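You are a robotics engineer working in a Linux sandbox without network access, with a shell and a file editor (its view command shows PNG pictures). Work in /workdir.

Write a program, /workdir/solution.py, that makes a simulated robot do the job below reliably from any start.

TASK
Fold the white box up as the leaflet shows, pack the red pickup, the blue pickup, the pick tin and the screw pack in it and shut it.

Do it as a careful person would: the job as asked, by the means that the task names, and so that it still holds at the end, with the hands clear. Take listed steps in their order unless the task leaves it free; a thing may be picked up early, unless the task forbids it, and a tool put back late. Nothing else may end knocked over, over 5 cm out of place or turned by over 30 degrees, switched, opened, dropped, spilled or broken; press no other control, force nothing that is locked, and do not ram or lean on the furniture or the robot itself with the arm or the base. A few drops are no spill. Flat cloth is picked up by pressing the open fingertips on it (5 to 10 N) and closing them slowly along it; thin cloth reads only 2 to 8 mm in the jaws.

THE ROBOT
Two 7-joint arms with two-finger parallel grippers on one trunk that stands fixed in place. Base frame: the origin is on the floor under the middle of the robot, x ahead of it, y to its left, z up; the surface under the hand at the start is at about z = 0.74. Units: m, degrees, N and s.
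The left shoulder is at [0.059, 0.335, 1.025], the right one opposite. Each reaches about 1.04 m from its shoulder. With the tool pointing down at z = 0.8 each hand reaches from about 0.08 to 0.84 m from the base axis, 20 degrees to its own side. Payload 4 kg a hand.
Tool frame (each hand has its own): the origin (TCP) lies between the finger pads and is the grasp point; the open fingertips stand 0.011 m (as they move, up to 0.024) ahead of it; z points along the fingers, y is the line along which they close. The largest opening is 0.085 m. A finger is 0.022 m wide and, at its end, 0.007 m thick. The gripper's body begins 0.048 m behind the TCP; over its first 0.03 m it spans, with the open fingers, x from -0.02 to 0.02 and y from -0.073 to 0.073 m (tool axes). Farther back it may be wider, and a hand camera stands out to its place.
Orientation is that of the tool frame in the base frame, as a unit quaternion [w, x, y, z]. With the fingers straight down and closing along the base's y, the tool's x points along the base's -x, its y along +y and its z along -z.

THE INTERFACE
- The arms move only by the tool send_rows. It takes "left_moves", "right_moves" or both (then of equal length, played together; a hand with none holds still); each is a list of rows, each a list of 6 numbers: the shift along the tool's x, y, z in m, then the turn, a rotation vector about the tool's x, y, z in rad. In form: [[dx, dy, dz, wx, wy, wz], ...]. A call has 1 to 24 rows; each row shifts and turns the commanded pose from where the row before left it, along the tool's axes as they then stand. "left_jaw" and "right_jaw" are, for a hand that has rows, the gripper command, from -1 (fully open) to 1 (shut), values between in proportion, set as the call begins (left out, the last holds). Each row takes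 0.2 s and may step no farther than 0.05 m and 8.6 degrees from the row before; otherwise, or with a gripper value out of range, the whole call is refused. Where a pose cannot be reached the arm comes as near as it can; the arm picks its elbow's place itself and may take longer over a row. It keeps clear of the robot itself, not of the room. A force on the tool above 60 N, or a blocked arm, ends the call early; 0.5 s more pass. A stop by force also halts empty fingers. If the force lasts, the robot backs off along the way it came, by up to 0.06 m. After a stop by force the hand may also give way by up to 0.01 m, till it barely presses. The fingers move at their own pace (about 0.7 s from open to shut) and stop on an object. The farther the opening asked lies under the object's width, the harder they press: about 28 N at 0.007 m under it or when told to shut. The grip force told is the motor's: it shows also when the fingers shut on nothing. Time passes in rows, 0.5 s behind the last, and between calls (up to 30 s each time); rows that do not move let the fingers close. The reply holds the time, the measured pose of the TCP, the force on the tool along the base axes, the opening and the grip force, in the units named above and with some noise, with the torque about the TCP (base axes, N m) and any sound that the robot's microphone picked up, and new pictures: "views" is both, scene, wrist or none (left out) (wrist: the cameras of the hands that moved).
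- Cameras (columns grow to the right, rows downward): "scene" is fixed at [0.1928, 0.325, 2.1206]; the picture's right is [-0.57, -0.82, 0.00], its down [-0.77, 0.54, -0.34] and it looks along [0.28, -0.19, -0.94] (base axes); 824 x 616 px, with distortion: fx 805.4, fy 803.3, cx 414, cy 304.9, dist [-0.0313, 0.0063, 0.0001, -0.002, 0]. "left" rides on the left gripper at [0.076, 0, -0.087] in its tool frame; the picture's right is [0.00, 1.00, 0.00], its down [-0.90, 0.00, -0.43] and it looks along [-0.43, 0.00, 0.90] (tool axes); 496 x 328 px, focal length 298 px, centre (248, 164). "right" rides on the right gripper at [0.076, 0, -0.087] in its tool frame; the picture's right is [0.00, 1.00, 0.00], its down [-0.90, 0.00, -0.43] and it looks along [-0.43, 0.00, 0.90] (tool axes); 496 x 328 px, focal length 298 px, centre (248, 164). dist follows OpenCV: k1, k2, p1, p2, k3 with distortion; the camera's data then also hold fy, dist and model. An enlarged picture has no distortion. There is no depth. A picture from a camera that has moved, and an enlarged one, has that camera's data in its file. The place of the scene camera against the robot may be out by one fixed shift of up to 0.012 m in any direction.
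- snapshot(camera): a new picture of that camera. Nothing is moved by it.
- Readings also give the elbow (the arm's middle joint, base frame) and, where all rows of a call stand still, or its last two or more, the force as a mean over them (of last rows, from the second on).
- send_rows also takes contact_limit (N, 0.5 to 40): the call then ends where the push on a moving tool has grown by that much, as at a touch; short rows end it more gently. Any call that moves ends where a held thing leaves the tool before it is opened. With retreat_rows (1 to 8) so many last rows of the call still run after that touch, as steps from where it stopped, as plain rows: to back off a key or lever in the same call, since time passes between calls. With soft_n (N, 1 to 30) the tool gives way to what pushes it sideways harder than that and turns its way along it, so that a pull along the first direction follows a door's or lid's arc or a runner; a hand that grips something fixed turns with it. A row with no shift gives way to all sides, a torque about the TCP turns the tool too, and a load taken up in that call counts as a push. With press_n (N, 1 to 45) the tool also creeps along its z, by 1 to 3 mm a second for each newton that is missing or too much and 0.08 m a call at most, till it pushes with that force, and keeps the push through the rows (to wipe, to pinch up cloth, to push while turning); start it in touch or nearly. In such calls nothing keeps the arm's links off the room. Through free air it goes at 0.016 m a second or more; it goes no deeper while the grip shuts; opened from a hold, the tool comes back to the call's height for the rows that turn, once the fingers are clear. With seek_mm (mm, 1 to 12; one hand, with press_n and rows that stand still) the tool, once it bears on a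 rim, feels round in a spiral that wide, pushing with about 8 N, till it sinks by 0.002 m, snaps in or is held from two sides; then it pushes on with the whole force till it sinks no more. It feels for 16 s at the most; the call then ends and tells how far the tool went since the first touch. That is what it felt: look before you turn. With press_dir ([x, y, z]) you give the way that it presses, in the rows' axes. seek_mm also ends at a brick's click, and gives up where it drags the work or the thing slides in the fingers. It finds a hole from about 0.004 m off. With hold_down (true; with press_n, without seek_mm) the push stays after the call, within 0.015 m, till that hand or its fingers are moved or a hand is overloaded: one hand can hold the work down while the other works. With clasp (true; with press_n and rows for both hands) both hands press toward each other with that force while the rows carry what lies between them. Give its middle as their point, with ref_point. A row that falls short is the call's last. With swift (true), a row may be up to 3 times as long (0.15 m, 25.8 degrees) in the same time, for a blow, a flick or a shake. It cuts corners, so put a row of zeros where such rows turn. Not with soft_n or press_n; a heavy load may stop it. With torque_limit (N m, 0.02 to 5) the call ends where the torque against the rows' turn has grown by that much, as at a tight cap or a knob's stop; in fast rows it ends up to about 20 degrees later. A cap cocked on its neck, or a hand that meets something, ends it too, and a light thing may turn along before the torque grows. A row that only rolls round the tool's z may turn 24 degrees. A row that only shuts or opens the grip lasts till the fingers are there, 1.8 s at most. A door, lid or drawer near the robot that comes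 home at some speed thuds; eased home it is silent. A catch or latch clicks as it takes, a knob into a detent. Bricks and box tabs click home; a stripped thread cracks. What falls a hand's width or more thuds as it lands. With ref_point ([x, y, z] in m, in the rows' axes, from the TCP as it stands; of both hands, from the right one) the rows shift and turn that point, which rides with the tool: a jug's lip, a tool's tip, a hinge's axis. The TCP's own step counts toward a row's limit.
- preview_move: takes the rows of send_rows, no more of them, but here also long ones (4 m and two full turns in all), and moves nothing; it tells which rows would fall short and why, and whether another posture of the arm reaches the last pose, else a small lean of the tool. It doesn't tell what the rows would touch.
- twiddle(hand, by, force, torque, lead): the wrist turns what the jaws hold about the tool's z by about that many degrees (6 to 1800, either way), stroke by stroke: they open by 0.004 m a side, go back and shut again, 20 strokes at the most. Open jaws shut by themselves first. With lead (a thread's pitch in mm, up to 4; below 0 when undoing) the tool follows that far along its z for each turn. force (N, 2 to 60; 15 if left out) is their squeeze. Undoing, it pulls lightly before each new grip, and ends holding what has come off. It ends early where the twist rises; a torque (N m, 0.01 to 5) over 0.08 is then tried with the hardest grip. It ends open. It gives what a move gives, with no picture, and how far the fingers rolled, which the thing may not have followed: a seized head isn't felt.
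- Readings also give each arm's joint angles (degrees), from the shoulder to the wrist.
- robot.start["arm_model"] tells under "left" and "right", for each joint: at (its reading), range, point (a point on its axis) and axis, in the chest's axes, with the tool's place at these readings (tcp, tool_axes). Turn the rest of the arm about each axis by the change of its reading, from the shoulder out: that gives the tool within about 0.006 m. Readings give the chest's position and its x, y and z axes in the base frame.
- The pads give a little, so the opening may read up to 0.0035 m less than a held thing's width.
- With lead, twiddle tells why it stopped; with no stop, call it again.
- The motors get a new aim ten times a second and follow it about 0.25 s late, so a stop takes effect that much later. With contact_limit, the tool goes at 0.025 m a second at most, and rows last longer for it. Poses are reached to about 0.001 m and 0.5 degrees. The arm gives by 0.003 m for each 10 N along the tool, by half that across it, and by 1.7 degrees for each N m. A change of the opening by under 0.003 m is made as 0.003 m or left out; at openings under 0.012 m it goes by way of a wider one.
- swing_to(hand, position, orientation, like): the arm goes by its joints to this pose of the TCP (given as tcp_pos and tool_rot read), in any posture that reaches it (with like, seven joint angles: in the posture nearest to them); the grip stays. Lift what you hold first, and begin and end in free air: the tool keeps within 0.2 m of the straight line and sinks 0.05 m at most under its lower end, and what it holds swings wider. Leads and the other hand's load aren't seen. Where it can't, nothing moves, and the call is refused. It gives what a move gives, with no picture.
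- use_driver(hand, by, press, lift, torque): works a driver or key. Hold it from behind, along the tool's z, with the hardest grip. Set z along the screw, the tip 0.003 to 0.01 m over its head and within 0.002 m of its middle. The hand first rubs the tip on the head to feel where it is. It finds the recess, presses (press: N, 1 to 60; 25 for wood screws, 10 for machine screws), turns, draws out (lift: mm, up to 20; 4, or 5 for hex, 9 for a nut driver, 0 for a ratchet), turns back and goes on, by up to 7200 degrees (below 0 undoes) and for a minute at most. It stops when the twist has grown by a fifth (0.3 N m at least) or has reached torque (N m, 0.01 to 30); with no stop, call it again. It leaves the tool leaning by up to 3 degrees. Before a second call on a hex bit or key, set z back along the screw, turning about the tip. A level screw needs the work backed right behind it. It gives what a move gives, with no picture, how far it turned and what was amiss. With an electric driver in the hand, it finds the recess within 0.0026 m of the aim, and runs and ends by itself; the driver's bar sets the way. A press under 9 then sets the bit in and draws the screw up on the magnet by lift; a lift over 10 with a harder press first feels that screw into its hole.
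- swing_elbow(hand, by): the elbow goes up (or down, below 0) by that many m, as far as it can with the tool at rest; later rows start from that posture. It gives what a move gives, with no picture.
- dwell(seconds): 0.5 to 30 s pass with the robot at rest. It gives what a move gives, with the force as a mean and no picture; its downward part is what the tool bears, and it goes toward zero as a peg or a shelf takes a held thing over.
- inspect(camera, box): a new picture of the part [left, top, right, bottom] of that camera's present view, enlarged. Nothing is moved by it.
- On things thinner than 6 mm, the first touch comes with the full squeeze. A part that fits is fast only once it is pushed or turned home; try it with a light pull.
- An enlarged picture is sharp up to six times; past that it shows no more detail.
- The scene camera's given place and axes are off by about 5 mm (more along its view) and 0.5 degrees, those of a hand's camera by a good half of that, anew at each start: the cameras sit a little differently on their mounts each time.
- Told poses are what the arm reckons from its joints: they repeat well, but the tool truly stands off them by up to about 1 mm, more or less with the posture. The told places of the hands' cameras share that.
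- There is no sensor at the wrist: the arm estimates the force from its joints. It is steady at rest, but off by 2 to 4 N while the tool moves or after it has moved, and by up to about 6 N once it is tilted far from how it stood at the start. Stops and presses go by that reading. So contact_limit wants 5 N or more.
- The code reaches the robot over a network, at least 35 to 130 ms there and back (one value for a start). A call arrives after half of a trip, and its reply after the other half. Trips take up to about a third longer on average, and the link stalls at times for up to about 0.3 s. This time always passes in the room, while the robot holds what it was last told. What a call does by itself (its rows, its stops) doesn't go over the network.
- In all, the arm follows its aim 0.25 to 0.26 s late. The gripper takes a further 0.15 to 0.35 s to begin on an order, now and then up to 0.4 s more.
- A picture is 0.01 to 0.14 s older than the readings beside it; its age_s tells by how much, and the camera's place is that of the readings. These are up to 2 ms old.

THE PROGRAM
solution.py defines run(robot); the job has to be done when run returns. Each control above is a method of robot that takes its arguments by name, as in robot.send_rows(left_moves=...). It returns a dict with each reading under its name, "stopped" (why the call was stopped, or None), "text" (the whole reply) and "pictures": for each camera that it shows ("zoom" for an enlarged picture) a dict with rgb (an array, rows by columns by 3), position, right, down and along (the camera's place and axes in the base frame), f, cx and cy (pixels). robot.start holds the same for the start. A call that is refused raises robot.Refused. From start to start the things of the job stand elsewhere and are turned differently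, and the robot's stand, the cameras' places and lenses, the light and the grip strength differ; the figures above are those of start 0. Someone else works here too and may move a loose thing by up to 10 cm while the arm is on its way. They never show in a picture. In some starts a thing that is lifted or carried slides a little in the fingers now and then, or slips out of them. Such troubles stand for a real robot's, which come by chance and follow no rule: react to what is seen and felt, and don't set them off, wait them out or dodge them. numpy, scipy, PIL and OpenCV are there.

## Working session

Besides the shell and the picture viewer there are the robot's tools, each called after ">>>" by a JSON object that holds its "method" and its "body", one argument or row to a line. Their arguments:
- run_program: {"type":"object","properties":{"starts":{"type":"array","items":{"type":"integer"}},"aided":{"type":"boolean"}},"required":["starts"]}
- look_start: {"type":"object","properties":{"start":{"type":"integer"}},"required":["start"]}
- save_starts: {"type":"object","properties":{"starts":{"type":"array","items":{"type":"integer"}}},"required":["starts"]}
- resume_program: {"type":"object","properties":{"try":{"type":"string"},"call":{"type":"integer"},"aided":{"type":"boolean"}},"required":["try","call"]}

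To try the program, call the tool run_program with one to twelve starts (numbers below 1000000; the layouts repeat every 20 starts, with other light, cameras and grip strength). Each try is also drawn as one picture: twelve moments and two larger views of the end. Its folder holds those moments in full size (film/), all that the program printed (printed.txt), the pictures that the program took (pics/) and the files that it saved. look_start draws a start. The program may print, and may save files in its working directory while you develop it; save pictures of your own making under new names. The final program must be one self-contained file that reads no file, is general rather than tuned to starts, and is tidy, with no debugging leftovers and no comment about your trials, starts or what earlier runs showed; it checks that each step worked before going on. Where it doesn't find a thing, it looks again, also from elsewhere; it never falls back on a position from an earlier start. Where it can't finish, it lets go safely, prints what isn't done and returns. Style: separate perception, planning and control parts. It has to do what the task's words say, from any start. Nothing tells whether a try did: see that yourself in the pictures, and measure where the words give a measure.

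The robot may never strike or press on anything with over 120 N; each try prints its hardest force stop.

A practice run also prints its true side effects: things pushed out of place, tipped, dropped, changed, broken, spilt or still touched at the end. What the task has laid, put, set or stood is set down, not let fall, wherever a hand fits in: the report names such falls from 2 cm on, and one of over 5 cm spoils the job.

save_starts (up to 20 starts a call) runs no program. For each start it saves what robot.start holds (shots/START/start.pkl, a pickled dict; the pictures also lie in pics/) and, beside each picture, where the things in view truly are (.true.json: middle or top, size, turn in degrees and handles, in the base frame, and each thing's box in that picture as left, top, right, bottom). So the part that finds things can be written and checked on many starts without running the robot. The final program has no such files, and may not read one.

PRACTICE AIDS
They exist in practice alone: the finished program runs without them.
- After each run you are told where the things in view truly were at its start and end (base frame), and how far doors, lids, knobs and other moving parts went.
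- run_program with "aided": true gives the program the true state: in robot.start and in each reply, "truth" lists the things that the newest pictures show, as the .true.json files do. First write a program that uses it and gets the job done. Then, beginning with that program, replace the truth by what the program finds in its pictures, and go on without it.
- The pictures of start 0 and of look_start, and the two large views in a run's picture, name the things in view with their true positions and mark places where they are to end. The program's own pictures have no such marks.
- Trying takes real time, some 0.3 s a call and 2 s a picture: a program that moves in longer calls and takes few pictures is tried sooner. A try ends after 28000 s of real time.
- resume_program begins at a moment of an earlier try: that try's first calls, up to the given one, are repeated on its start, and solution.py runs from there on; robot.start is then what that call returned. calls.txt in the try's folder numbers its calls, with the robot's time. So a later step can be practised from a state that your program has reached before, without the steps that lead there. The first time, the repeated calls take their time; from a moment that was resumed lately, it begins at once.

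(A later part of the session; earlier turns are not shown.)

View /workdir/runs/096_start78/film.png

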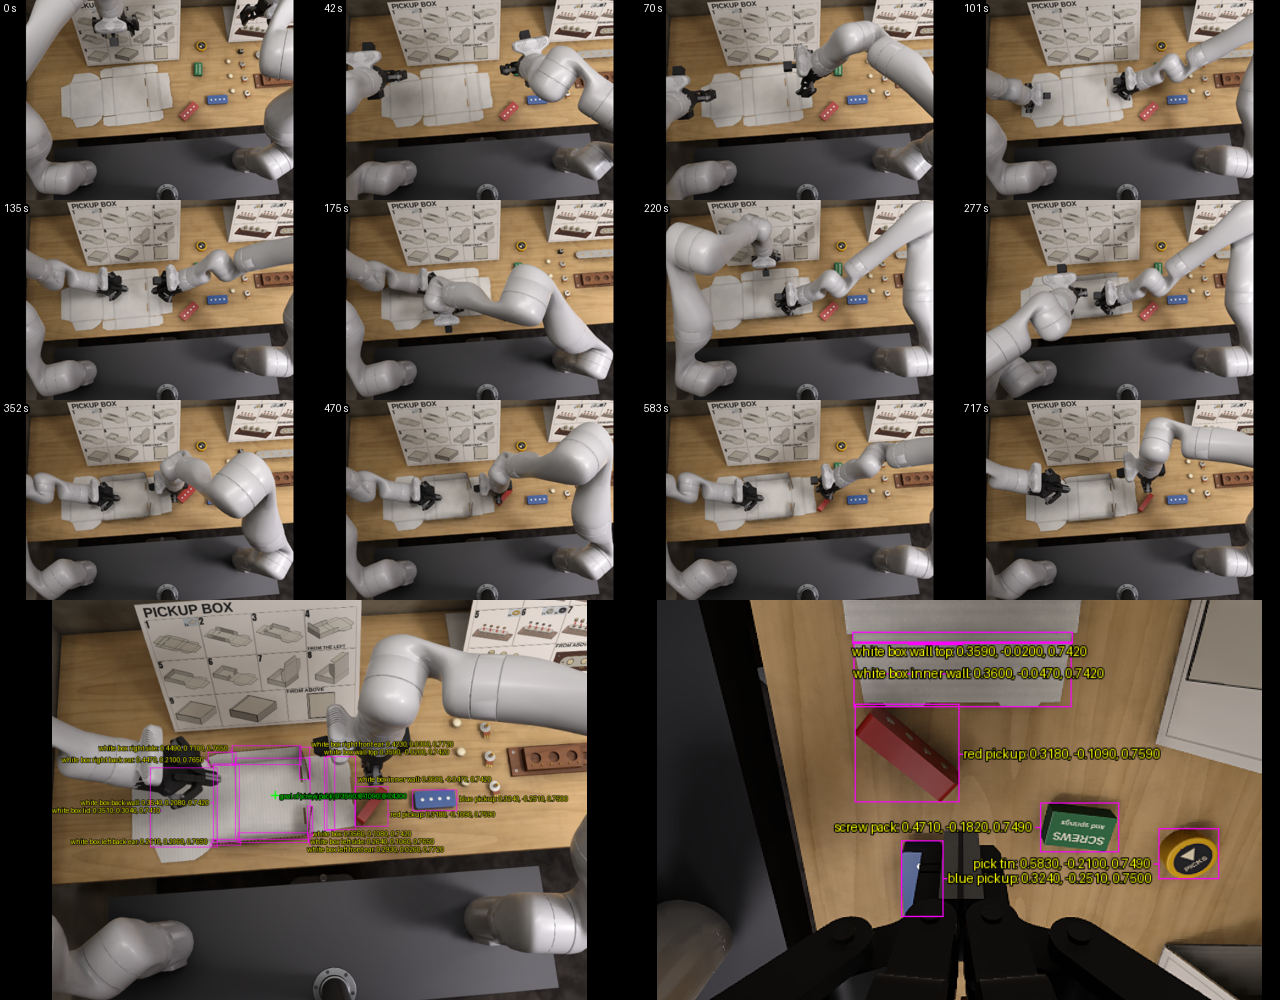

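```bash
cd /workdir
ls runs/096_start78/film; sed -n 100,295p runs/096_start78/calls.txt | awk '{printf "%s:%s:%s ", $1,$2,substr($4,1,5)}'; echo; ls runs/096_start78/pics | grep png | tr '\n' ' '; grep -l "upper arm" -r runs/*/printed.txt runs/*/log.txt 2>/dev/null
```

```text
00_0s.png
01_42s.png
02_70s.png
03_101s.png
04_135s.png
05_175s.png
06_220s.png
07_277s.png
08_352s.png
09_470s.png
10_583s.png
11_717s.png
100:245.8:send_ 101:248.2:send_ 102:251.3:send_ 103:256.9:dwell 104:259.9:send_ 105:261.5:send_ 106:262.5:send_ 107:265.9:swing 108:269.5:swing 109:273.1:swing 110:277.0:swing 111:278.6:send_ 112:280.8:send_ 113:281.9:dwell 114:282.0:snaps 115:289.8:swing 116:295.3:swing 117:297.4:send_ 118:298.8:send_ 119:299.6:send_ 120:300.4:send_ 121:304.9:send_ 122:309.5:send_ 123:315.1:dwell 124:317.9:send_ 125:320.0:send_ 126:325.3:send_ 127:330.9:dwell 128:333.7:send_ 129:337.2:send_ 130:338.3:dwell 131:338.4:snaps 132:342.9:send_ 133:344.8:send_ 134:345.8:send_ 135:346.6:send_ 136:347.5:send_ 137:349.5:send_ 138:351.9:send_ 139:356.4:send_ 140:357.9:send_ 141:360.3:send_ 142:362.3:send_ 143:367.8:send_ 144:368.6:send_ 145:373.2:dwell 146:375.6:send_ 147:377.7:send_ 148:378.8:dwell 149:378.9:snaps 150:382.4:send_ 151:384.3:send_ 152:385.3:send_ 153:386.1:send_ 154:386.9:send_ 155:389.0:send_ 156:391.4:send_ 157:396.1:send_ 158:397.5:send_ 159:399.9:send_ 160:402.0:send_ 161:407.5:send_ 162:408.3:send_ 163:412.9:dwell 164:415.5:send_ 165:417.7:send_ 166:418.8:dwell 167:418.9:snaps 168:423.2:send_ 169:425.1:send_ 170:427.6:send_ 171:428.9:send_ 172:430.9:send_ 173:432.1:send_ 174:434.0:send_ 175:434.8:send_ 176:439.3:swing 177:445.6:swing 178:447.2:send_ 179:449.2:send_ 180:450.3:dwell 181:450.4:snaps 182:454.0:send_ 183:456.0:send_ 184:462.4:swing 185:468.0:swing 186:469.8:send_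 187:471.2:send_ 188:472.1:send_ 189:472.9:send_ 190:474.9:send_ 191:477.4:send_ 192:482.1:send_ 193:483.3:send_ 194:485.7:send_ 195:487.7:send_ 196:493.2:send_ 197:494.0:send_ 198:498.6:dwell 199:501.1:send_ 200:503.1:send_ 201:504.2:dwell 202:504.3:snaps 203:507.6:send_ 204:509.4:send_ 205:510.4:send_ 206:511.2:send_ 207:512.3:send_ 208:514.5:send_ 209:517.1:send_ 210:522.0:send_ 211:523.6:send_ 212:526.3:send_ 213:528.5:send_ 214:534.1:send_ 215:535.2:send_ 216:539.8:dwell 217:542.4:send_ 218:544.6:send_ 219:545.8:dwell 220:545.9:snaps 221:549.7:send_ 222:551.5:send_ 223:552.6:send_ 224:553.4:send_ 225:554.2:send_ 226:556.2:send_ 227:558.7:send_ 228:564.1:send_ 229:565.5:send_ 230:568.0:send_ 231:570.0:send_ 232:575.5:send_ 233:576.4:send_ 234:581.0:dwell 235:583.5:send_ 236:585.5:send_ 237:586.6:dwell 238:586.7:snaps 239:589.0:send_ 240:590.0:send_ 241:591.9:send_ 242:596.5:swing 243:602.5:swing 244:604.4:send_ 245:607.1:send_ 246:608.2:dwell 247:608.4:snaps 248:612.0:send_ 249:613.9:send_ 250:620.3:swing 251:626.1:swing 252:627.6:send_ 253:629.0:send_ 254:629.9:send_ 255:630.7:send_ 256:632.7:send_ 257:635.2:send_ 258:639.9:send_ 259:641.1:send_ 260:643.5:send_ 261:645.5:send_ 262:651.0:send_ 263:651.8:send_ 264:656.4:dwell 265:658.8:send_ 266:660.9:send_ 267:662.0:dwell 268:662.1:snaps 269:665.4:send_ 270:667.2:send_ 271:668.5:send_ 272:669.3:send_ 273:670.1:send_ 274:672.2:send_ 275:674.6:send_ 276:679.3:send_ 277:680.7:send_ 278:683.2:send_ 279:685.2:send_ 280:690.7:send_ 281:691.5:send_ 282:696.1:dwell 283:698.5:send_ 284:700.5:send_ 285:701.7:dwell 286:701.8:snaps 287:705.4:send_ 288:707.2:send_ 289:708.2:send_ 290:709.1:send_ 291:710.3:send_ 292:711.5:send_ 293:713.5:send_ 294:714.9:send_ 295:716.8:send_ 
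000_left.png 000_right.png 000_scene.png 002_left.png 004_right.png 009_left.png 011_right.png 023_left.png 025_right.png 033_left.png 035_right.png 044_right.png 046_left.png 054_left.png 073_left.png 107_left.png 143_left.png 163_right.png 183_right.png 203_right.png 218_left.png 241_right.png 260_right.png 280_right.png 289_left.png 312_right.png 331_right.png runs/029_start2/printed.txt
runs/043_start2/printed.txt
runs/096_start78/printed.txt
runs/029_start2/log.txt
runs/043_start2/log.txt
```

```bash
cd /workdir && cat src/p2_planning.py | sed -n 1,142p; sed -n 255,375p src/p2_planning.py
```

```text
# --------------------------------------------------------------------------------------------
# Planning: where the box and the things go
# --------------------------------------------------------------------------------------------

SHOULDERS = {'left': np.array([59.0, 335.0, 285.0]), 'right': np.array([59.0, -335.0, 285.0])}
LEAST_STRETCH, MOST_STRETCH = 262.0, 718.0
MOST_FOREARM_ROLL = 100.0
HOME_POSTURE = np.array([15.0, 15.0, 0.0, 85.0, 0.0, 80.0, 160.0])


def stretch(hand, frame):
    """The distance from the shoulder to the wrist with the tool at this pose."""
    return norm(apply(frame, (0, 0, -WRIST)) - SHOULDERS[hand])


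def strain(hand, frame):
    """By how much a pose lies outside the arm's easy reach."""
    distance = stretch(hand, frame)
    return max(0, distance - MOST_STRETCH, LEAST_STRETCH - distance)


class ArmModel:
    """The joints of one arm, in the bench frame."""

    def __init__(self, start, hand):
        model = start['arm_model'][hand]
        chest = pose(np.transpose(start['chest axes']), np.array(start['chest position']) * 1000 - (0, 0, BENCH_HEIGHT))
        self.points = apply(chest, np.array(model['point']) * 1000)
        self.axes = np.array(model['axis']) @ chest[:3, :3].T
        self.rest = np.array(model['at'])
        self.limits = np.array(model['range']).T + [[4], [-4]]
        self.tool = chest @ pose(np.transpose(model['tool_axes']), np.array(model['tcp']) * 1000)

    def tool_at(self, joints):
        frame = np.eye(4)
        for point, axis, angle in zip(self.points, self.axes, joints - self.rest):
            frame = frame @ turn(point, axis, angle)
        return frame @ self.tool

    def upright_posture(self, goal, joints):
        """Joint angles near these that reach the goal with the elbow straight up and the forearm not turned over."""
        def errors(trial):
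            way, swing = difference(goal, self.tool_at(trial))
            return np.r_[way, 300 * swing, 0.1 * trial[2], 0.5 * max(0, abs(trial[4]) - MOST_FOREARM_ROLL)]

        return least_squares(errors, np.clip(joints, *self.limits + [[1], [-1]]), bounds=self.limits, max_nfev=40).x


def clearance(points, blocks):
    """The least distance from the points to the blocks; below 0 a point lies inside."""
    outside = np.maximum(blocks[:, :, 0] - points[:, None], points[:, None] - blocks[:, :, 1])
    return np.where(outside.max(2) > 0, norm(np.maximum(outside, 0), axis=2), outside.max(2)).min(initial=50)


def hand_gap(first, first_opening, second, second_opening):
    """The least distance between the two grippers, up to 50."""
    if norm(apply(first, (0, 0, -160)) - apply(second, (0, 0, -160))) > 420:
        return 50.0
    return min(clearance(apply(inv(second) @ first, gripper_skin(first_opening)), gripper_blocks(second_opening)),
               clearance(apply(inv(first) @ second, gripper_skin(second_opening)), gripper_blocks(first_opening)))


def patch(x0, x1, y0, y1):
    return np.array([(x0, y0), (x1, y0), (x1, y1), (x0, y1)], float)


BLANK_RIM = rim([panel.outline for panel in PANELS.values()])
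FINGER_LANES = rim([patch(130, 174, -25, 25), patch(-174, -130, -25, 25), patch(-16, 16, -210, -170)])
TRAY_RIM = rim([patch(-88, 88, -78, 78)])
LID_RIM = rim([PANELS[name].outline for name in ('back', 'near_wing', 'far_wing', 'flap')])


def slide_path(start, end, pivot=(0, 60, 0), steps=6):
    """Poses of the box as it slides over the bench, turning about `pivot`."""
    swing = wrapped(yaw_of(end) - yaw_of(start))
    path = []
    for share in np.linspace(0, 1, steps + 1):
        rotation = rz(yaw_of(start) + share * swing)
        point = (1 - share) * apply(start, pivot) + share * apply(end, pivot)
        path.append(pose(rotation, point - rotation @ pivot))
    return path


def item_distance(item):
    return BENCH.distance(BENCH.drawn([item.footprint()]))


def swept_by_blank(start, site):
    rims = [apply(frame, BLANK_RIM) for frame in slide_path(start, site)[1:]]
    return np.concatenate(rims + [apply(site, FINGER_LANES)])


def choose_folding_site(bench, blank, items):
    """Where to fold the tray, square to the robot, and which things lie in the way to it."""
    distances = {name: item_distance(item) for name, item in items.items()}
    farthest = [side_sweep(-1, 0, [147])[0], roll_pinch(*ROLL_PINCHES[2]), roll_path()[-1]]
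    options = []
    for x in np.arange(bench.front + 150, bench.front + 230, 8):
        for y in blank[1, 3] + np.arange(-120, 61, 10):
            site = level_pose(x, y, 0)
            swept = swept_by_blank(blank, site)
            room = BENCH.at(bench.room, swept)
            leeway = np.minimum(BENCH.at(bench.room, apply(blank, BLANK_RIM)), 8)
            slid, lanes = room[:-len(FINGER_LANES)].reshape(-1, len(BLANK_RIM)), room[-len(FINGER_LANES):]
            in_way = [name for name in items if BENCH.at(distances[name], swept).min() < 9]
            cost = (0.4 * norm(site[:2, 3] - blank[:2, 3]) + 60 * len(in_way)
                    + 30 * np.maximum(leeway - slid, 0).max() + 8 * max(0, 16 - lanes.min())
                    + 20 * sum(strain('right', site @ frame) for frame in farthest)
                    + 5 * max(0, y + 430 - bench.wall) + 1.5 * max(0, y - 215) + 0.5 * max(0, 420 - x))
            options.append((cost, site, in_way))
    return min(options, key=lambda option: option[0])[1:]


def choose_packing_site(bench, tray, items):
    """Where the finished tray slides to, so that both hands have room and reach for the rest."""
    distances = [item_distance(item) for item in items.values()]
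    far_room = rim([patch(0, 165, -80, 300)])
    extremes = {
        'left': [scoop_pose('near_wing', 70, 0), folded('near_wing', back=86, near_wing=50) @ pinch_pose('near_wing'),
                 ear_finger('near_back_ear', 90, 0, attitude(180, 20, 60)),
                 lid_clasp(156, 95), lid_clasp(131, 100), lid_clasp(116, 112)],
        'right': [*(tool((*kind.place[:2], 70), attitude()) for kind in ITEMS.values()),
                  wing_finger(116, 114), tucker(155, 50)],
    }
    options = []
    for x in tray[0, 3] + np.arange(-80, 81, 10):
        for y in tray[1, 3] + np.arange(-140, 1, 10):
            site = level_pose(x, y, 0)
            walls, lid = apply(site, TRAY_RIM), apply(site, LID_RIM)
            cost = (0.2 * norm(site[:2, 3] - tray[:2, 3]) + 0.3 * abs(x - 470) + 0.3 * max(0, y - 120)
                    + 10 * max(0, bench.front + 94 - x) + 3 * max(0, y + 490 - bench.wall)
                    + 5 * max(0, 30 - BENCH.at(bench.room, walls).min())
                    + 10 * max(0, 12 - BENCH.at(bench.room, lid).min())
                    + 3 * max(0, 10 - BENCH.at(bench.headroom, apply(site, far_room)).min())
                    + sum(6 * max(0, 42 - BENCH.at(d, walls).min()) + 10 * max(0, 12 - BENCH.at(d, lid).min())
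                          for d in distances)
                    + 15 * sum(max(strain(hand, site @ frame) for frame in extremes[hand]) for hand in HANDS))
            options.append((cost, site))
    return min(options, key=lambda option: option[0])[1]


        if cost < best_cost:
            best_cost, best = cost, grasp
    return best


def place_in_box(name, box):
    return box @ shift(z=2 * HALF_CARD) @ level_pose(*ITEMS[name].place)


def misplacement(item, box):
    """How far a thing stands out of its place in the box, to any side or upward."""
    here, there = (apply(inv(box), thing.corners()) for thing in (item, item.at(place_in_box(item.name, box))))
    return max(*(here.max(0) - there.max(0)), *(there.min(0) - here.min(0))[:2])


def lies_in_box(item, box):
    return (np.abs(apply(inv(box), item.corners())) < (SIDE_HINGE + 2, BACK_HINGE + 2, SIDE_HEIGHT)).all()


def wrist_cost(target):
    """How much to avoid a pose because it winds the right wrist up."""
    spin = spin_of('right', target)
    return 5 * max(0, 35 - abs(wrapped(spin - bearing('right', target)))) + 0.03 * abs(wrapped(spin + 60))


def bearing(hand, frame):
    """The direction from the shoulder to the wrist; with this spin the last joint is at its limit."""
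    x, y, _ = apply(frame, (0, 0, -WRIST)) - SHOULDERS[hand]
    return np.degrees(np.arctan2(y, x))


# --------------------------------------------------------------------------------------------
# Planning: tool paths
# --------------------------------------------------------------------------------------------

def blend(start, end, share):
    """A pose between two others, with the fingertip on a straight line."""
    rotation = start[:3, :3] @ Rotation.from_rotvec(difference(start, end)[1] * share).as_matrix()
    return tool((1 - share) * apply(start, (0, 0, TIP)) + share * apply(end, (0, 0, TIP)), rotation)


def spin_of(hand, frame):
    """The tool's spin in the bench frame, counted so that the last joint never passes its limit."""
    axis = np.cross(frame[:3, 2], (0, 0, -1))
    upright = frame[:3, :3]
    if norm(axis) > 1e-6:
        upright = rot(axis, np.degrees(np.arctan2(norm(axis), -frame[2, 2]))) @ upright
    spin = np.degrees(np.arctan2(-upright[1, 0], -upright[0, 0]))
    if hand == 'left':
        return (spin + 30) % 360 - 30
    return (spin - bearing(hand, frame)) % 360 - 360 + bearing(hand, frame)


def transit(hand, start, goal, height):
    """Up till the fingertip is at `height`, across, and down to the goal; in the bench frame."""
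    tips = [apply(frame, (0, 0, TIP))[2] for frame in (start, goal)]
    height = max(height, min(tips))
    above_start, above_goal = (shift(z=max(0, height - z)) @ frame for z, frame in zip(tips, (start, goal)))
    spin = spin_of(hand, goal) - spin_of(hand, start)
    unspun = above_goal @ pose(rz(spin))
    across = [blend(above_start, unspun, share) @ pose(rz(-spin * share)) for share in (0.25, 0.5, 0.75, 1)]
    return [above_start, *across, goal]


def look_pose(target, distance, spin, tilt=0):
    """The tool's pose with its camera aimed at `target`, `tilt` off the vertical."""
    camera = rz(spin) @ ry(-tilt)
    rotation = camera @ ry(CAMERA_PITCH) @ DOWN
    return pose(rotation, np.asarray(target, float) + camera @ (0, 0, distance) - rotation @ CAMERA_PLACE)


def backed_off(frame, distance):
    return frame @ shift(z=-distance)


def finger_reach(rotation, direction):
    """How far the end of the shut fingers stands out from their tip along a direction."""
    corners = [(x, y * half, -back) for x in (-HALF_FINGER, HALF_FINGER) for y in (-1, 1)
               for half, back in ((7, 0), (11.5, 5), (11.5, 20))]
    return (np.array(corners) @ rotation.T @ direction).max()


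HOLD_ATTITUDE = {'left': attitude(90, 40, 90), 'right': attitude(-90, 40, -90)}
HOLD_HEIGHT = 9.5


def hold_pose(hand, spot, above=0):
    """Shut fingers that lean to their own side and touch the box's floor."""
    return tool((*spot, HOLD_HEIGHT + above), HOLD_ATTITUDE[hand])


DRAGGERS = {'left': ((0, 250, 0), attitude(90, 8, -150)), 'right': ((0, -100, 0), HOLD_ATTITUDE['right'])}


def drag_pose(hand, blank, above):
    """Shut fingers over one end of the flat blank, in the bench frame."""
    spot, rotation = DRAGGERS[hand]
    return tool(apply(blank, spot) + (0, 0, 2 * HALF_CARD + finger_reach(rotation, (0, 0, -1)) + above), rotation)


SIDE_EDGE = SIDE_HINGE + SIDE_HEIGHT + HALF_FINGER - 1


def side_finger(sign, x, z):
    return tool((sign * x, 0, z), attitude())


def side_arc(sign, edge, z, angle, squeeze):
    """The finger, pressed `squeeze` into the flat side's edge, lifts it by friction."""
    radius = SIDE_HEIGHT - squeeze
    return side_finger(sign, edge - SIDE_HEIGHT + radius * cosd(angle), z + radius * sind(angle))


def side_sweep(sign, z, angles):
    """The finger gets under the raised side and sweeps it over, well past upright."""
    path = []
    for angle in angles:
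        x = SIDE_HINGE + HALF_CARD * sind(angle) + HALF_FINGER
        if angle < 90:
            x += SIDE_HEIGHT * cosd(angle) - np.interp(angle, (15, 40, 80), (10, 8, 0))
            height = max(z + 2, HALF_CARD + SIDE_HEIGHT * sind(angle) - 13)
```

```bash
cd /workdir && python3 - <<'EOF'
from PIL import Image, ImageDraw
d='runs/096_start78/'
fs=['pics/054_left.png','pics/073_left.png','pics/143_left.png','pics/163_right.png','pics/183_right.png','pics/203_right.png','pics/218_left.png','pics/241_right.png','pics/260_right.png']
sheet=Image.new('RGB',(496*3,328*3))
for i,f in enumerate(fs):
    im=Image.open(d+f).convert('RGB'); ImageDraw.Draw(im).text((4,4),f,fill=(255,255,0)); sheet.paste(im,(496*(i%3),328*(i//3)))
sheet.save('/tmp/a.png')
EOF
sed -n 375,445p src/p2_planning.py; grep -n "def attitude" -A8 src/p0_models.py; grep -n "def gripper_blocks" -B3 -A22 src/p0_models.py; cat runs/043_start2/printed.txt | grep -i "upper arm"
```

```text
            height = max(z + 2, HALF_CARD + SIDE_HEIGHT * sind(angle) - 13)
        else:
            x += 36 * cosd(angle)
            height = HALF_CARD + 36 * sind(angle) - HALF_CARD * cosd(angle)
        path.append(side_finger(sign, x, height))
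    return path


def ear_finger(name, side_angle, angle, rotation, gap=0):
    """The fingertip on the outer face of an ear that stands at `angle`."""
    end, part, _ = name.split('_')
    frame = folded(name, **{f'{end}_side': side_angle, name: angle})
    way = 1 if part == 'back' else -1
    inward = frame[:3, 2]
    point = apply(frame, (ENDS[end] * (SIDE_HINGE + 27), way * (EAR_HINGE + 40), HALF_CARD))
    return tool(point - inward * (HALF_CARD + gap + finger_reach(rotation, inward)), rotation)


def front_arc(z, angle, squeeze):
    """The upright finger on the edge of the inner wall, at an angle about the front wall's hinge."""
    radius = FRONT_HINGE - INNER_EDGE - squeeze
    return tool((0, FRONT_HINGE - HALF_FINGER - radius * cosd(angle), z + radius * sind(angle)), attitude(-90))


# Angles and squeezes for `front_arc`. Under a light squeeze the fold at the wall's top gives before its neighbour.
FRONT_LIFT = ((4, 9.5), (8, 9), (12, 8.5), (15, 8.5), (15, 8.5))
FRONT_CREASE = ((20, 8.5), (25, 10.5), (30, 15), *[(35, 21)] * 9)


def front_finger(y, z, lean):
    """The leading corner of a finger that leans away from the box."""
    return tool((0, y, z), attitude(-90, lean, -90), offset=(HALF_FINGER, 0))


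def front_sweep(angle, lean, radius=83):
    return front_finger(FRONT_HINGE - radius * cosd(angle), HALF_CARD + radius * sind(angle), lean)


def roller(y, z, opening, lean=0):
    """The end of the inner finger of the open gripper."""
    return tool((-40, y, z), attitude(0, lean, -90), opening, (0, opening / 2 + 3.5), 3.5)


ROLL_OPENING = 46
ROLL_STAGES = (   # the front wall's angle, the inner wall's bend against it, the finger's place on that, and its lean
    (48, 27, 39, 25), (60, 35, 39, 25), (72, 40, 39, 20), (80, 46, 39, 15), (88, 48, 39, 10), (88, 67, 39, 5),
    (88, 84, 38, 0), (88, 94, 37, 0), (88, 107, 36, 0), (88, 119, 36, 0), (88, 131, 35, 0))


def roll_path(rest_bend=0, least_lean=0):
    """One finger raises the front wall and rolls the inner wall over the ears. A leaning finger can push harder."""
    def finger(front, bend, along, lean, gap=0):
        bend = max(bend, min(bend, 48) + rest_bend - 33)
        top = min(0.85 * bend, 85)
        inner_wall = folded('inner', front=front, top=top, inner=bend - top)
        _, y, z = apply(inner_wall, (0, INNER_HINGE - along, HALF_CARD - 5 - gap))
        return roller(y - 1.5, z, ROLL_OPENING, max(lean, least_lean))

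    return [finger(*ROLL_STAGES[0], gap) for gap in (35, 15)] + [finger(*stage) for stage in ROLL_STAGES]


ROLL_PINCHES = (   # opening, height and lean; as the hand rights itself, the inner finger lifts the tabs over the floor
    (36, 26, -4), (28, 22, -8), (22, 20, -12), (18, 22, -9), (14, 24, -6), (0, 25, -3), (0, 25, 0))


def roll_pinch(opening, z, lean):
    """The fingers on both faces of the doubled front wall."""
    opening = max(opening, 12)
    return roller(FRONT_HINGE + opening + 0.4 * lean, z, opening, lean)


121:def attitude(spin=0, lean=0, toward=0):
122-    """Fingers down, spun about the vertical, with the wrist leaning to the azimuth `toward`."""
123-    return rot((-sind(toward), cosd(toward), 0), lean) @ rz(spin) @ DOWN
124-
125-
126-def tool(point, rotation, opening=0, offset=(0, 0), depth=0):
127-    """The TCP pose that puts a point of the fingers at `point`.
128-
129-    That point lies `depth` behind the fingertips, and `offset` from the tool's axis.
131-    return pose(rotation, point - rotation @ (*offset, tip_length(opening) - depth))
132-
133-
134:def gripper_blocks(opening):
135-    """The gripper, its camera and the wrist as blocks in the tool frame: (block, axis, low/high)."""
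136-    half, end = opening / 2, tip_length(opening)
137-    knuckle = max(60, 30 + half)
138-    return np.array([
139-        (-11, 11, half, half + 11.5, end - 40, end), (-11, 11, -half - 11.5, -half, end - 40, end),
140-        (-13.5, 13.5, half, half + 30, -48, end - 40), (-13.5, 13.5, -half - 30, -half, -48, end - 40),
141-        (-19, 19, -knuckle, knuckle, -70, -48), (-19, 19, -40, 40, -96, -70),
142-        (-35, 35, -35, 35, -200, -96), (-44, 44, -44, 44, -350, -200),
143-        (64, 98, -12, 12, -116, -84), (35, 82, -45, 45, -161, -136), (-55, -32, -12, 12, -119, -81),
144-    ], float).reshape(-1, 3, 2)
145-
146-
147-def gripper_skin(opening, spacing=14):
148-    """Points all over the gripper's surface, in the tool frame."""
149-    skin = []
150-    for block in gripper_blocks(opening):
151-        ticks = [np.linspace(low, high, int((high - low) / spacing) + 2) for low, high in block]
152-        grid = np.stack(np.meshgrid(*ticks), -1).reshape(-1, 3)
153-        skin.append(grid[((grid == block[:, 0]) | (grid == block[:, 1])).sum(1) >= 2])
154-    return np.concatenate(skin)
155-
156-
FAIL 2 Trouble('the arm was stopped (stopped in row 7 (left hand): the arm was blocked (upper arm on something outside); the commanded pose is now the measured one)')
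```

View /tmp/a.png

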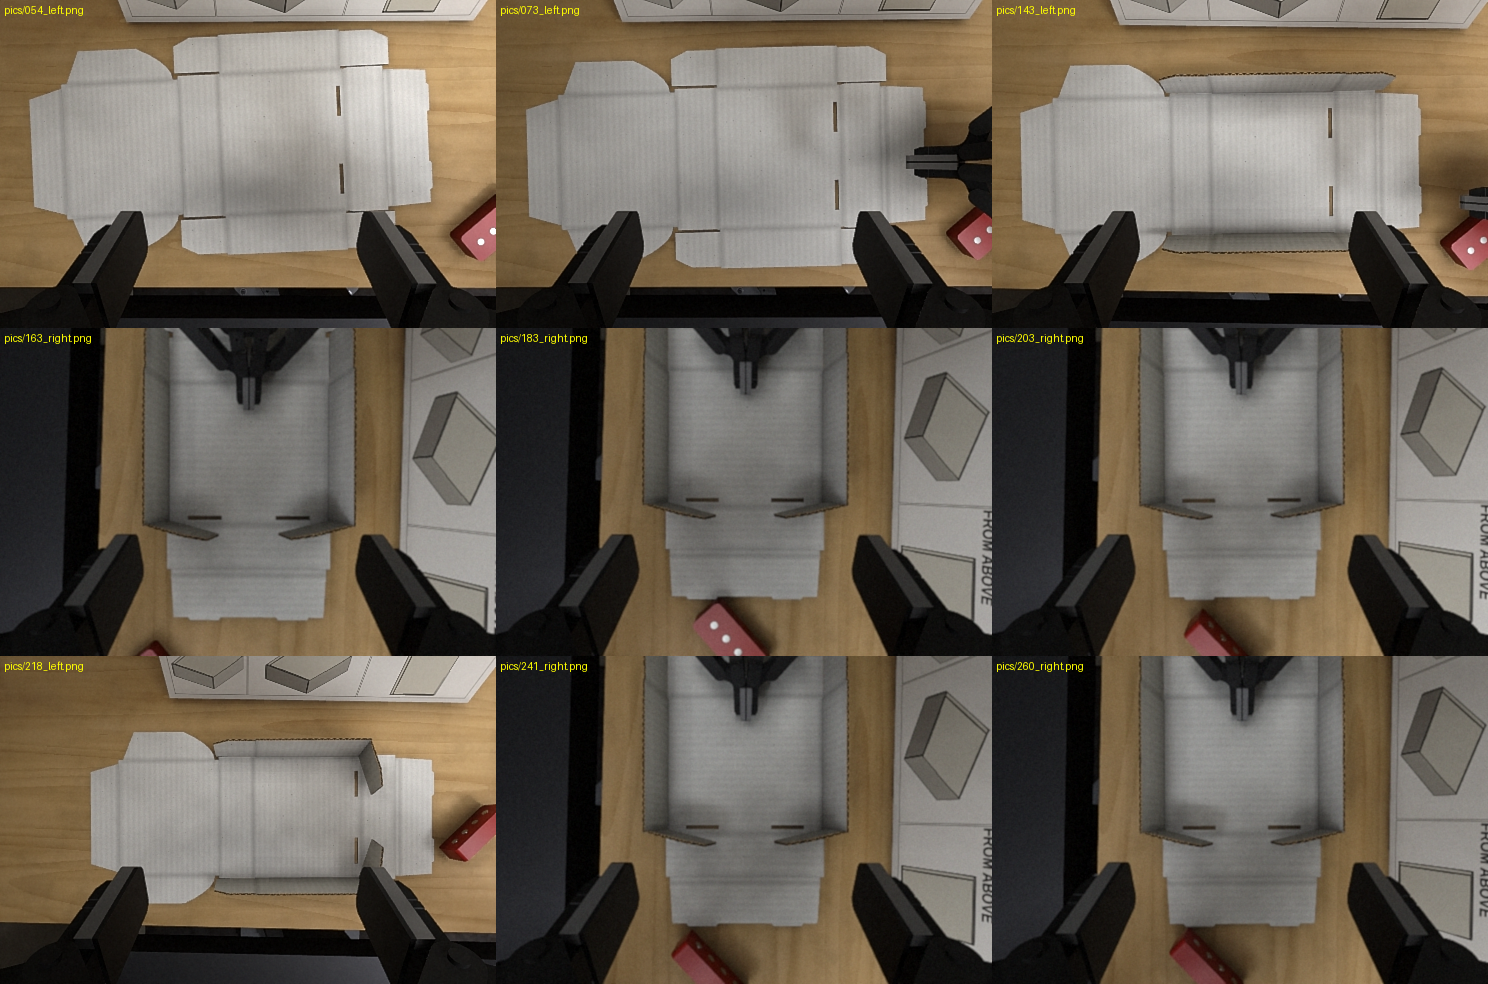

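```bash
cd /workdir; cat src/aid.py; sed -n 1,40p ps
```

```text
# ---------------- development overlay ----------------
import pickle, builtins, sys, traceback, time, copy
np.set_printoptions(suppress=True, linewidth=220, precision=1)
def log(*a):
    with open('log.txt','a') as f: builtins.print(*a,file=f)
TN={'near_side':'left side','far_side':'right side','near_front_ear':'left front ear','far_front_ear':'right front ear','near_back_ear':'left back ear','far_back_ear':'right back ear',
    'front':'front wall','top':'wall top','inner':'inner wall','back':'back wall','lid':'lid','flap':'lid flap','near_wing':'left lid wing','far_wing':'right lid wing'}
SHORT=dict(zip(TN,'ns fs nfe ffe nbe fbe fr top in bk lid fl nw fw'.split()))
fmt=lambda v:'['+' '.join(f'{x:.1f}' for x in v)+']'
fm0=lambda v:'['+' '.join(f'{x:.0f}' for x in v)+']'
CALLS={}
plain=lambda d:{n:(i.frame,i.size) for n,i in d.items()}
class Spy:
    def __init__(s,robot): s.robot=robot; s.start=robot.start; s.Refused=robot.Refused; s.truth={}; s.fresh={}; s.n=N0; s.note(robot.start)
    def note(s,r):
        if r.get('truth'): s.fresh={t['name']:t for t in r['truth']}; s.truth.update(s.fresh)
    def __getattr__(s,name):
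        f=getattr(s.robot,name)
        def call(**k):
            j=s.job
            if j.carton: CALLS[s.n]=(s.step,pickle.dumps((j.carton.__dict__,plain(j.items),j.arms.frame,j.arms.aims)))
            r=f(**k); s.n+=1; s.note(r); return r
        return call
    def angles(s): return {k:s.fresh['white box '+v]['now'] for k,v in TN.items() if 'white box '+v in s.fresh}
    def frame(s):
        b=s.truth['white box']; A=[(0,0)]; B=[b['centre'][:2]]; ang={k:s.truth['white box '+v]['now'] for k,v in TN.items() if 'white box '+v in s.truth}
        for k,v in TN.items():
            t=s.fresh.get('white box '+v)
            if t and 'white box' in s.fresh and (k in('near_side','far_side','front','back') or (k in('lid','flap') and abs(ang.get('back',90))<2)): A.append(PANELS[k].pivot[:2]); B.append(t['pivot'][:2])
        A=np.array(A,float); B=np.array(B)*1000; a=A-A.mean(0); c=B-B.mean(0)
        yaw=b['yaw'] if len(A)<3 else np.clip(np.degrees(np.arctan2((a[:,0]*c[:,1]-a[:,1]*c[:,0]).sum(),(a*c).sum())),b['yaw']-.5,b['yaw']+.5)
        return level_pose(*(B.mean(0)-rz(yaw)[:2,:2]@A.mean(0)),yaw)
def caller():
    f=sys._getframe()
    while f and f.f_code.co_name!='experiment' and not (isinstance(f.f_locals.get('self'),Job) and f.f_code.co_name not in('view','look','measure','hold_floor','peer')): f=f.f_back
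    return f'{f.f_code.co_name}:{f.f_lineno}' if f else ''
_play=Arms._play
def play(s,rows,openings,touch):
    try: return _play(s,rows,openings,touch)
    finally:
        r=s.reading; out=[]
        for h in rows:
            e=s.tip(h)-apply(s.aim(h),(0,0,TIP)); q=r[h+'_joint angles']
            out.append(f"{h[0]} {fmt(s.tip(h))} e{fm0(e)} F{fm0(s.force(h))} w{s.width(h):.0f}"+(f" g{s.squeeze(h):.0f}" if s.squeeze(h)>3 and s.width(h)>1 else '')+f" s{stretch(h,s.aims[h]):.0f} J{q[2]:.0f},{q[4]:.0f},{q[5]:.0f},{q[6]:.0f}"+(f" E{r['left_elbow'][1]:.2f}" if h=='left' else ''))
        if 'right_elbow' in r:
            seg=[np.linspace(np.array(r[h+'_elbow'])*1000-(0,0,BENCH_HEIGHT),apply(tool_pose(r,h),(0,0,-WRIST)),20) for h in HANDS]
            d=norm(seg[0][:,None]-seg[1],axis=2).min()
            if d<230: out.append(f'ARMS{d:.0f}')
        ang=s.robot.angles() if hasattr(s.robot,'angles') else {}
        old=getattr(s,'ang',{}); ch={k:v for k,v in ang.items() if abs(v-old.get(k,0))>2.5}; s.ang={**old,**ch}
        log(s.robot.n,caller(),' | '.join(out),'STOP '+re.sub(r'stopped in|the force on the tool','',r['stopped'])[:70] if r['stopped'] else '',*[l[:60] for l in r['text'].split('\n') if 'heard' in l],*[f'{SHORT[k]}={v:.0f}' for k,v in ch.items()])
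Arms._play=play
_sw=Arms._swing
def sw(s,hand,path):
    t=s.reading['time_s']; _sw(s,hand,path); r=s.reading
    if VERBOSE: log(s.robot.n,'swing',fm0(r[hand+'_joint angles']),f"E{r['left_elbow'][1]:.2f} {r['time_s']-t:.1f}s")
Arms._swing=sw; VERBOSE=False
_hg=hand_gap; GAPS=[]
def hand_gap(*a): GAPS.append(_hg(*a)); return GAPS[-1]
_hc=Arms._hands_clear
def hc(s,*a):
    GAPS.clear(); r=_hc(s,*a)
    if len(a)<3 and (not r or min(GAPS)<3): log('  GAP',caller(),r,fm0(GAPS))
    return r
Arms._hands_clear=hc
_view=Job.view; RECORD=[]
def view(s,hand):
    v=_view(s,hand); v.tag=f'{s.robot.n:03d}_{caller().split(":")[0]}'; v.hand=hand; v.truth=s.robot.fresh
    v.reading={k:x for k,x in s.arms.reading.items() if k not in('pictures','truth')}
    pic=dict(v.picture); pic['rgb']=cv2.imencode('.png',pic['rgb'])[1]
    ok='white box' in s.robot.fresh
    with open('views.pkl','ab') as f: pickle.dump(dict(tag=v.tag,hand=hand,picture=pic,reading=v.reading,truth=v.truth,frame=s.robot.frame() if ok else None,angles=s.robot.angles(),
        guess=None if s.carton is None else (s.carton.frame,dict(s.carton.angles)),mount=s.cameras[hand].mount,wood=s.cameras[hand].wood),f)
    return v
Job.view=view
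def state(s): return ' '.join(f'{SHORT[k]}={v:.0f}' for k,v in s.items() if abs(v)>2.5)
def pstr(F): return fmt([*F[:2,3],yaw_of(F)])
_fit=fit_carton; SPY=[]
def fit_carton(c,views,hinges=()):
    R=SPY[0]; before=c.frame; known='white box' in R.fresh
    with open('fits.txt','a') as f: builtins.print(views[0].tag,*hinges,file=f)
    r=_fit(c,views,hinges)
    log('  FIT',views[0].tag,'moved',pstr(inv(before)@c.frame),' '.join(f'{SHORT[k]}={c.angles[k]:.0f}' for k in hinges),*(['err',pstr(inv(R.frame())@c.frame),'true',state(R.angles())] if known else []))
    return r
_cal=calibrate_cameras
def calibrate_cameras(c,views):
    _cal(c,views); R=SPY[0]
    if 'white box' in R.truth: log('  CAL err',pstr(inv(R.frame())@c.frame))
for _n in('choose_folding_site','choose_packing_site','choose_parking'):
    def _w(f=globals()[_n],n=_n):
        def g(*a):
            r=f(*a); log('  PLAN',n,*((pstr(r[0]),r[1],'from',pstr(a[1]),'front',a[0].front,'wall',a[0].wall) if isinstance(r,tuple) else (pstr(r),))); return r
        return g
    globals()[_n]=_w()
_mis=misplacement
def misplacement(i,b):
    r=_mis(i,b); log('  PLACED',i.name,f'{r:.1f}',pstr(inv(place_in_box(i.name,b))@i.frame)); return r
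def istr(i): return 'NONE' if i is None else f'{fm0(i.middle)} yaw{yaw_of(i.frame):.0f} up{fm0(100*i.frame[:3,2])} {i.size}'
_fi=fit_item
def fit_item(views,name,near,c):
    i=_fi(views,name,near,c); t=views[-1].truth.get(name)
    log('  LOCATE',views[0].tag,name,istr(i),*(['TRUE',fm0(np.array(t['centre'])*1000-(0,0,740)),t.get('yaw'),t.get('tilt',''),fm0(np.array(t['size'])*1000)] if t else [])); return i
_pick=Job.pick; _cg=choose_grasp; LASTG=[]
def choose_grasp(i,o):
    g=_cg(i,o); LASTG[:]=[f'pitch{g.pitch} roll{g.roll} open{g.opening} yaw{yaw_of(g.item.frame):.0f} room{o.room(grasp_pose(g),g.opening):.1f} gap{o.gap(grasp_pose(g),g.opening):.1f}']; return g
def pick(s,name,k):
    r=_pick(s,name,k); log('  PICK',name,r,*LASTG); return r
Job.pick=pick
def print(*a): builtins.print(*a); log('SAY',*a,[(f.name,f.lineno) for f in traceback.extract_tb(sys.exc_info()[2])][1:-1] if sys.exc_info()[2] else '')
def run(robot):
    if RESUME: robot.start['pictures']={h:{'rgb':np.full((9,9,3),99,np.uint8)} for h in HANDS}
    spy=Spy(robot); SPY[:]=[spy]; job=Job(spy); spy.job=job; t0=time.time()
    if RESUME:
        job.cameras,job.bench,job.carton,job.items,job.arms.frame,job.arms.aims=RESUME
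        job.items={n:Item(n,*v) if isinstance(v,tuple) else Item(n,v) for n,v in job.items.items()}
        job.cameras={h:Camera.__new__(Camera) for h in HANDS}
        for h in HANDS: job.cameras[h].__dict__=RESUME[0][h]
        job.bench=Bench.__new__(Bench); job.bench.__dict__=RESUME[1]; job.carton=Carton(None); job.carton.__dict__=RESUME[2]
    else:
        pickle.dump({k:v for k,v in robot.start.items() if k!='pictures'}|{'pictures':{h:robot.start['pictures'][h] for h in HANDS}},open('start.pkl','wb'))
    for i,st in enumerate(job.steps()):
        name=st.name; step=lambda:job.perform(st)
        if i<FIRST or i>LAST: continue
        spy.step=i
        if EXPERIMENT and i==FIRST: step=lambda:EXPERIMENT(job)
        log('STEP',i,name,'call',spy.n,f't={job.arms.reading["time_s"]:.0f} real={time.time()-t0:.0f}')
        if job.bench: pickle.dump((spy.n,({h:c.__dict__ for h,c in job.cameras.items()},job.bench.__dict__,job.carton.__dict__,plain(job.items),job.arms.frame,job.arms.aims)),open(f'state{i}.pkl','wb'))
        try: step()
        except Exception as e:
            log('FAIL',i,repr(e)[:300],[(f.name,f.lineno) for f in traceback.extract_tb(e.__traceback__)][1:-1]); builtins.print('FAIL',i,repr(e)[:200])
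            if not isinstance(e,Trouble): log(traceback.format_exc()[-900:])
            break
    else: builtins.print('DONE')
    if job.carton: CALLS[spy.n]=(spy.step,pickle.dumps((job.carton.__dict__,plain(job.items),job.arms.frame,job.arms.aims)))
    pickle.dump(CALLS,open('calls.pkl','wb'))
    log('END call',spy.n,f't={job.arms.reading["time_s"]:.0f} real={time.time()-t0:.0f}',state(spy.angles()))
#!/bin/bash
# short log
/workdir/pr ${1:-last} "${2:-.}" 400 | sed -E 's/ s[0-9]+ J[-0-9,]+//g; s/ E0\.[0-9]+//g; s/experiment:[0-9]+ //; s/\.[0-9]([] ])/\1/g; s/  +/ /g' | cut -c1-${3:-150}
```

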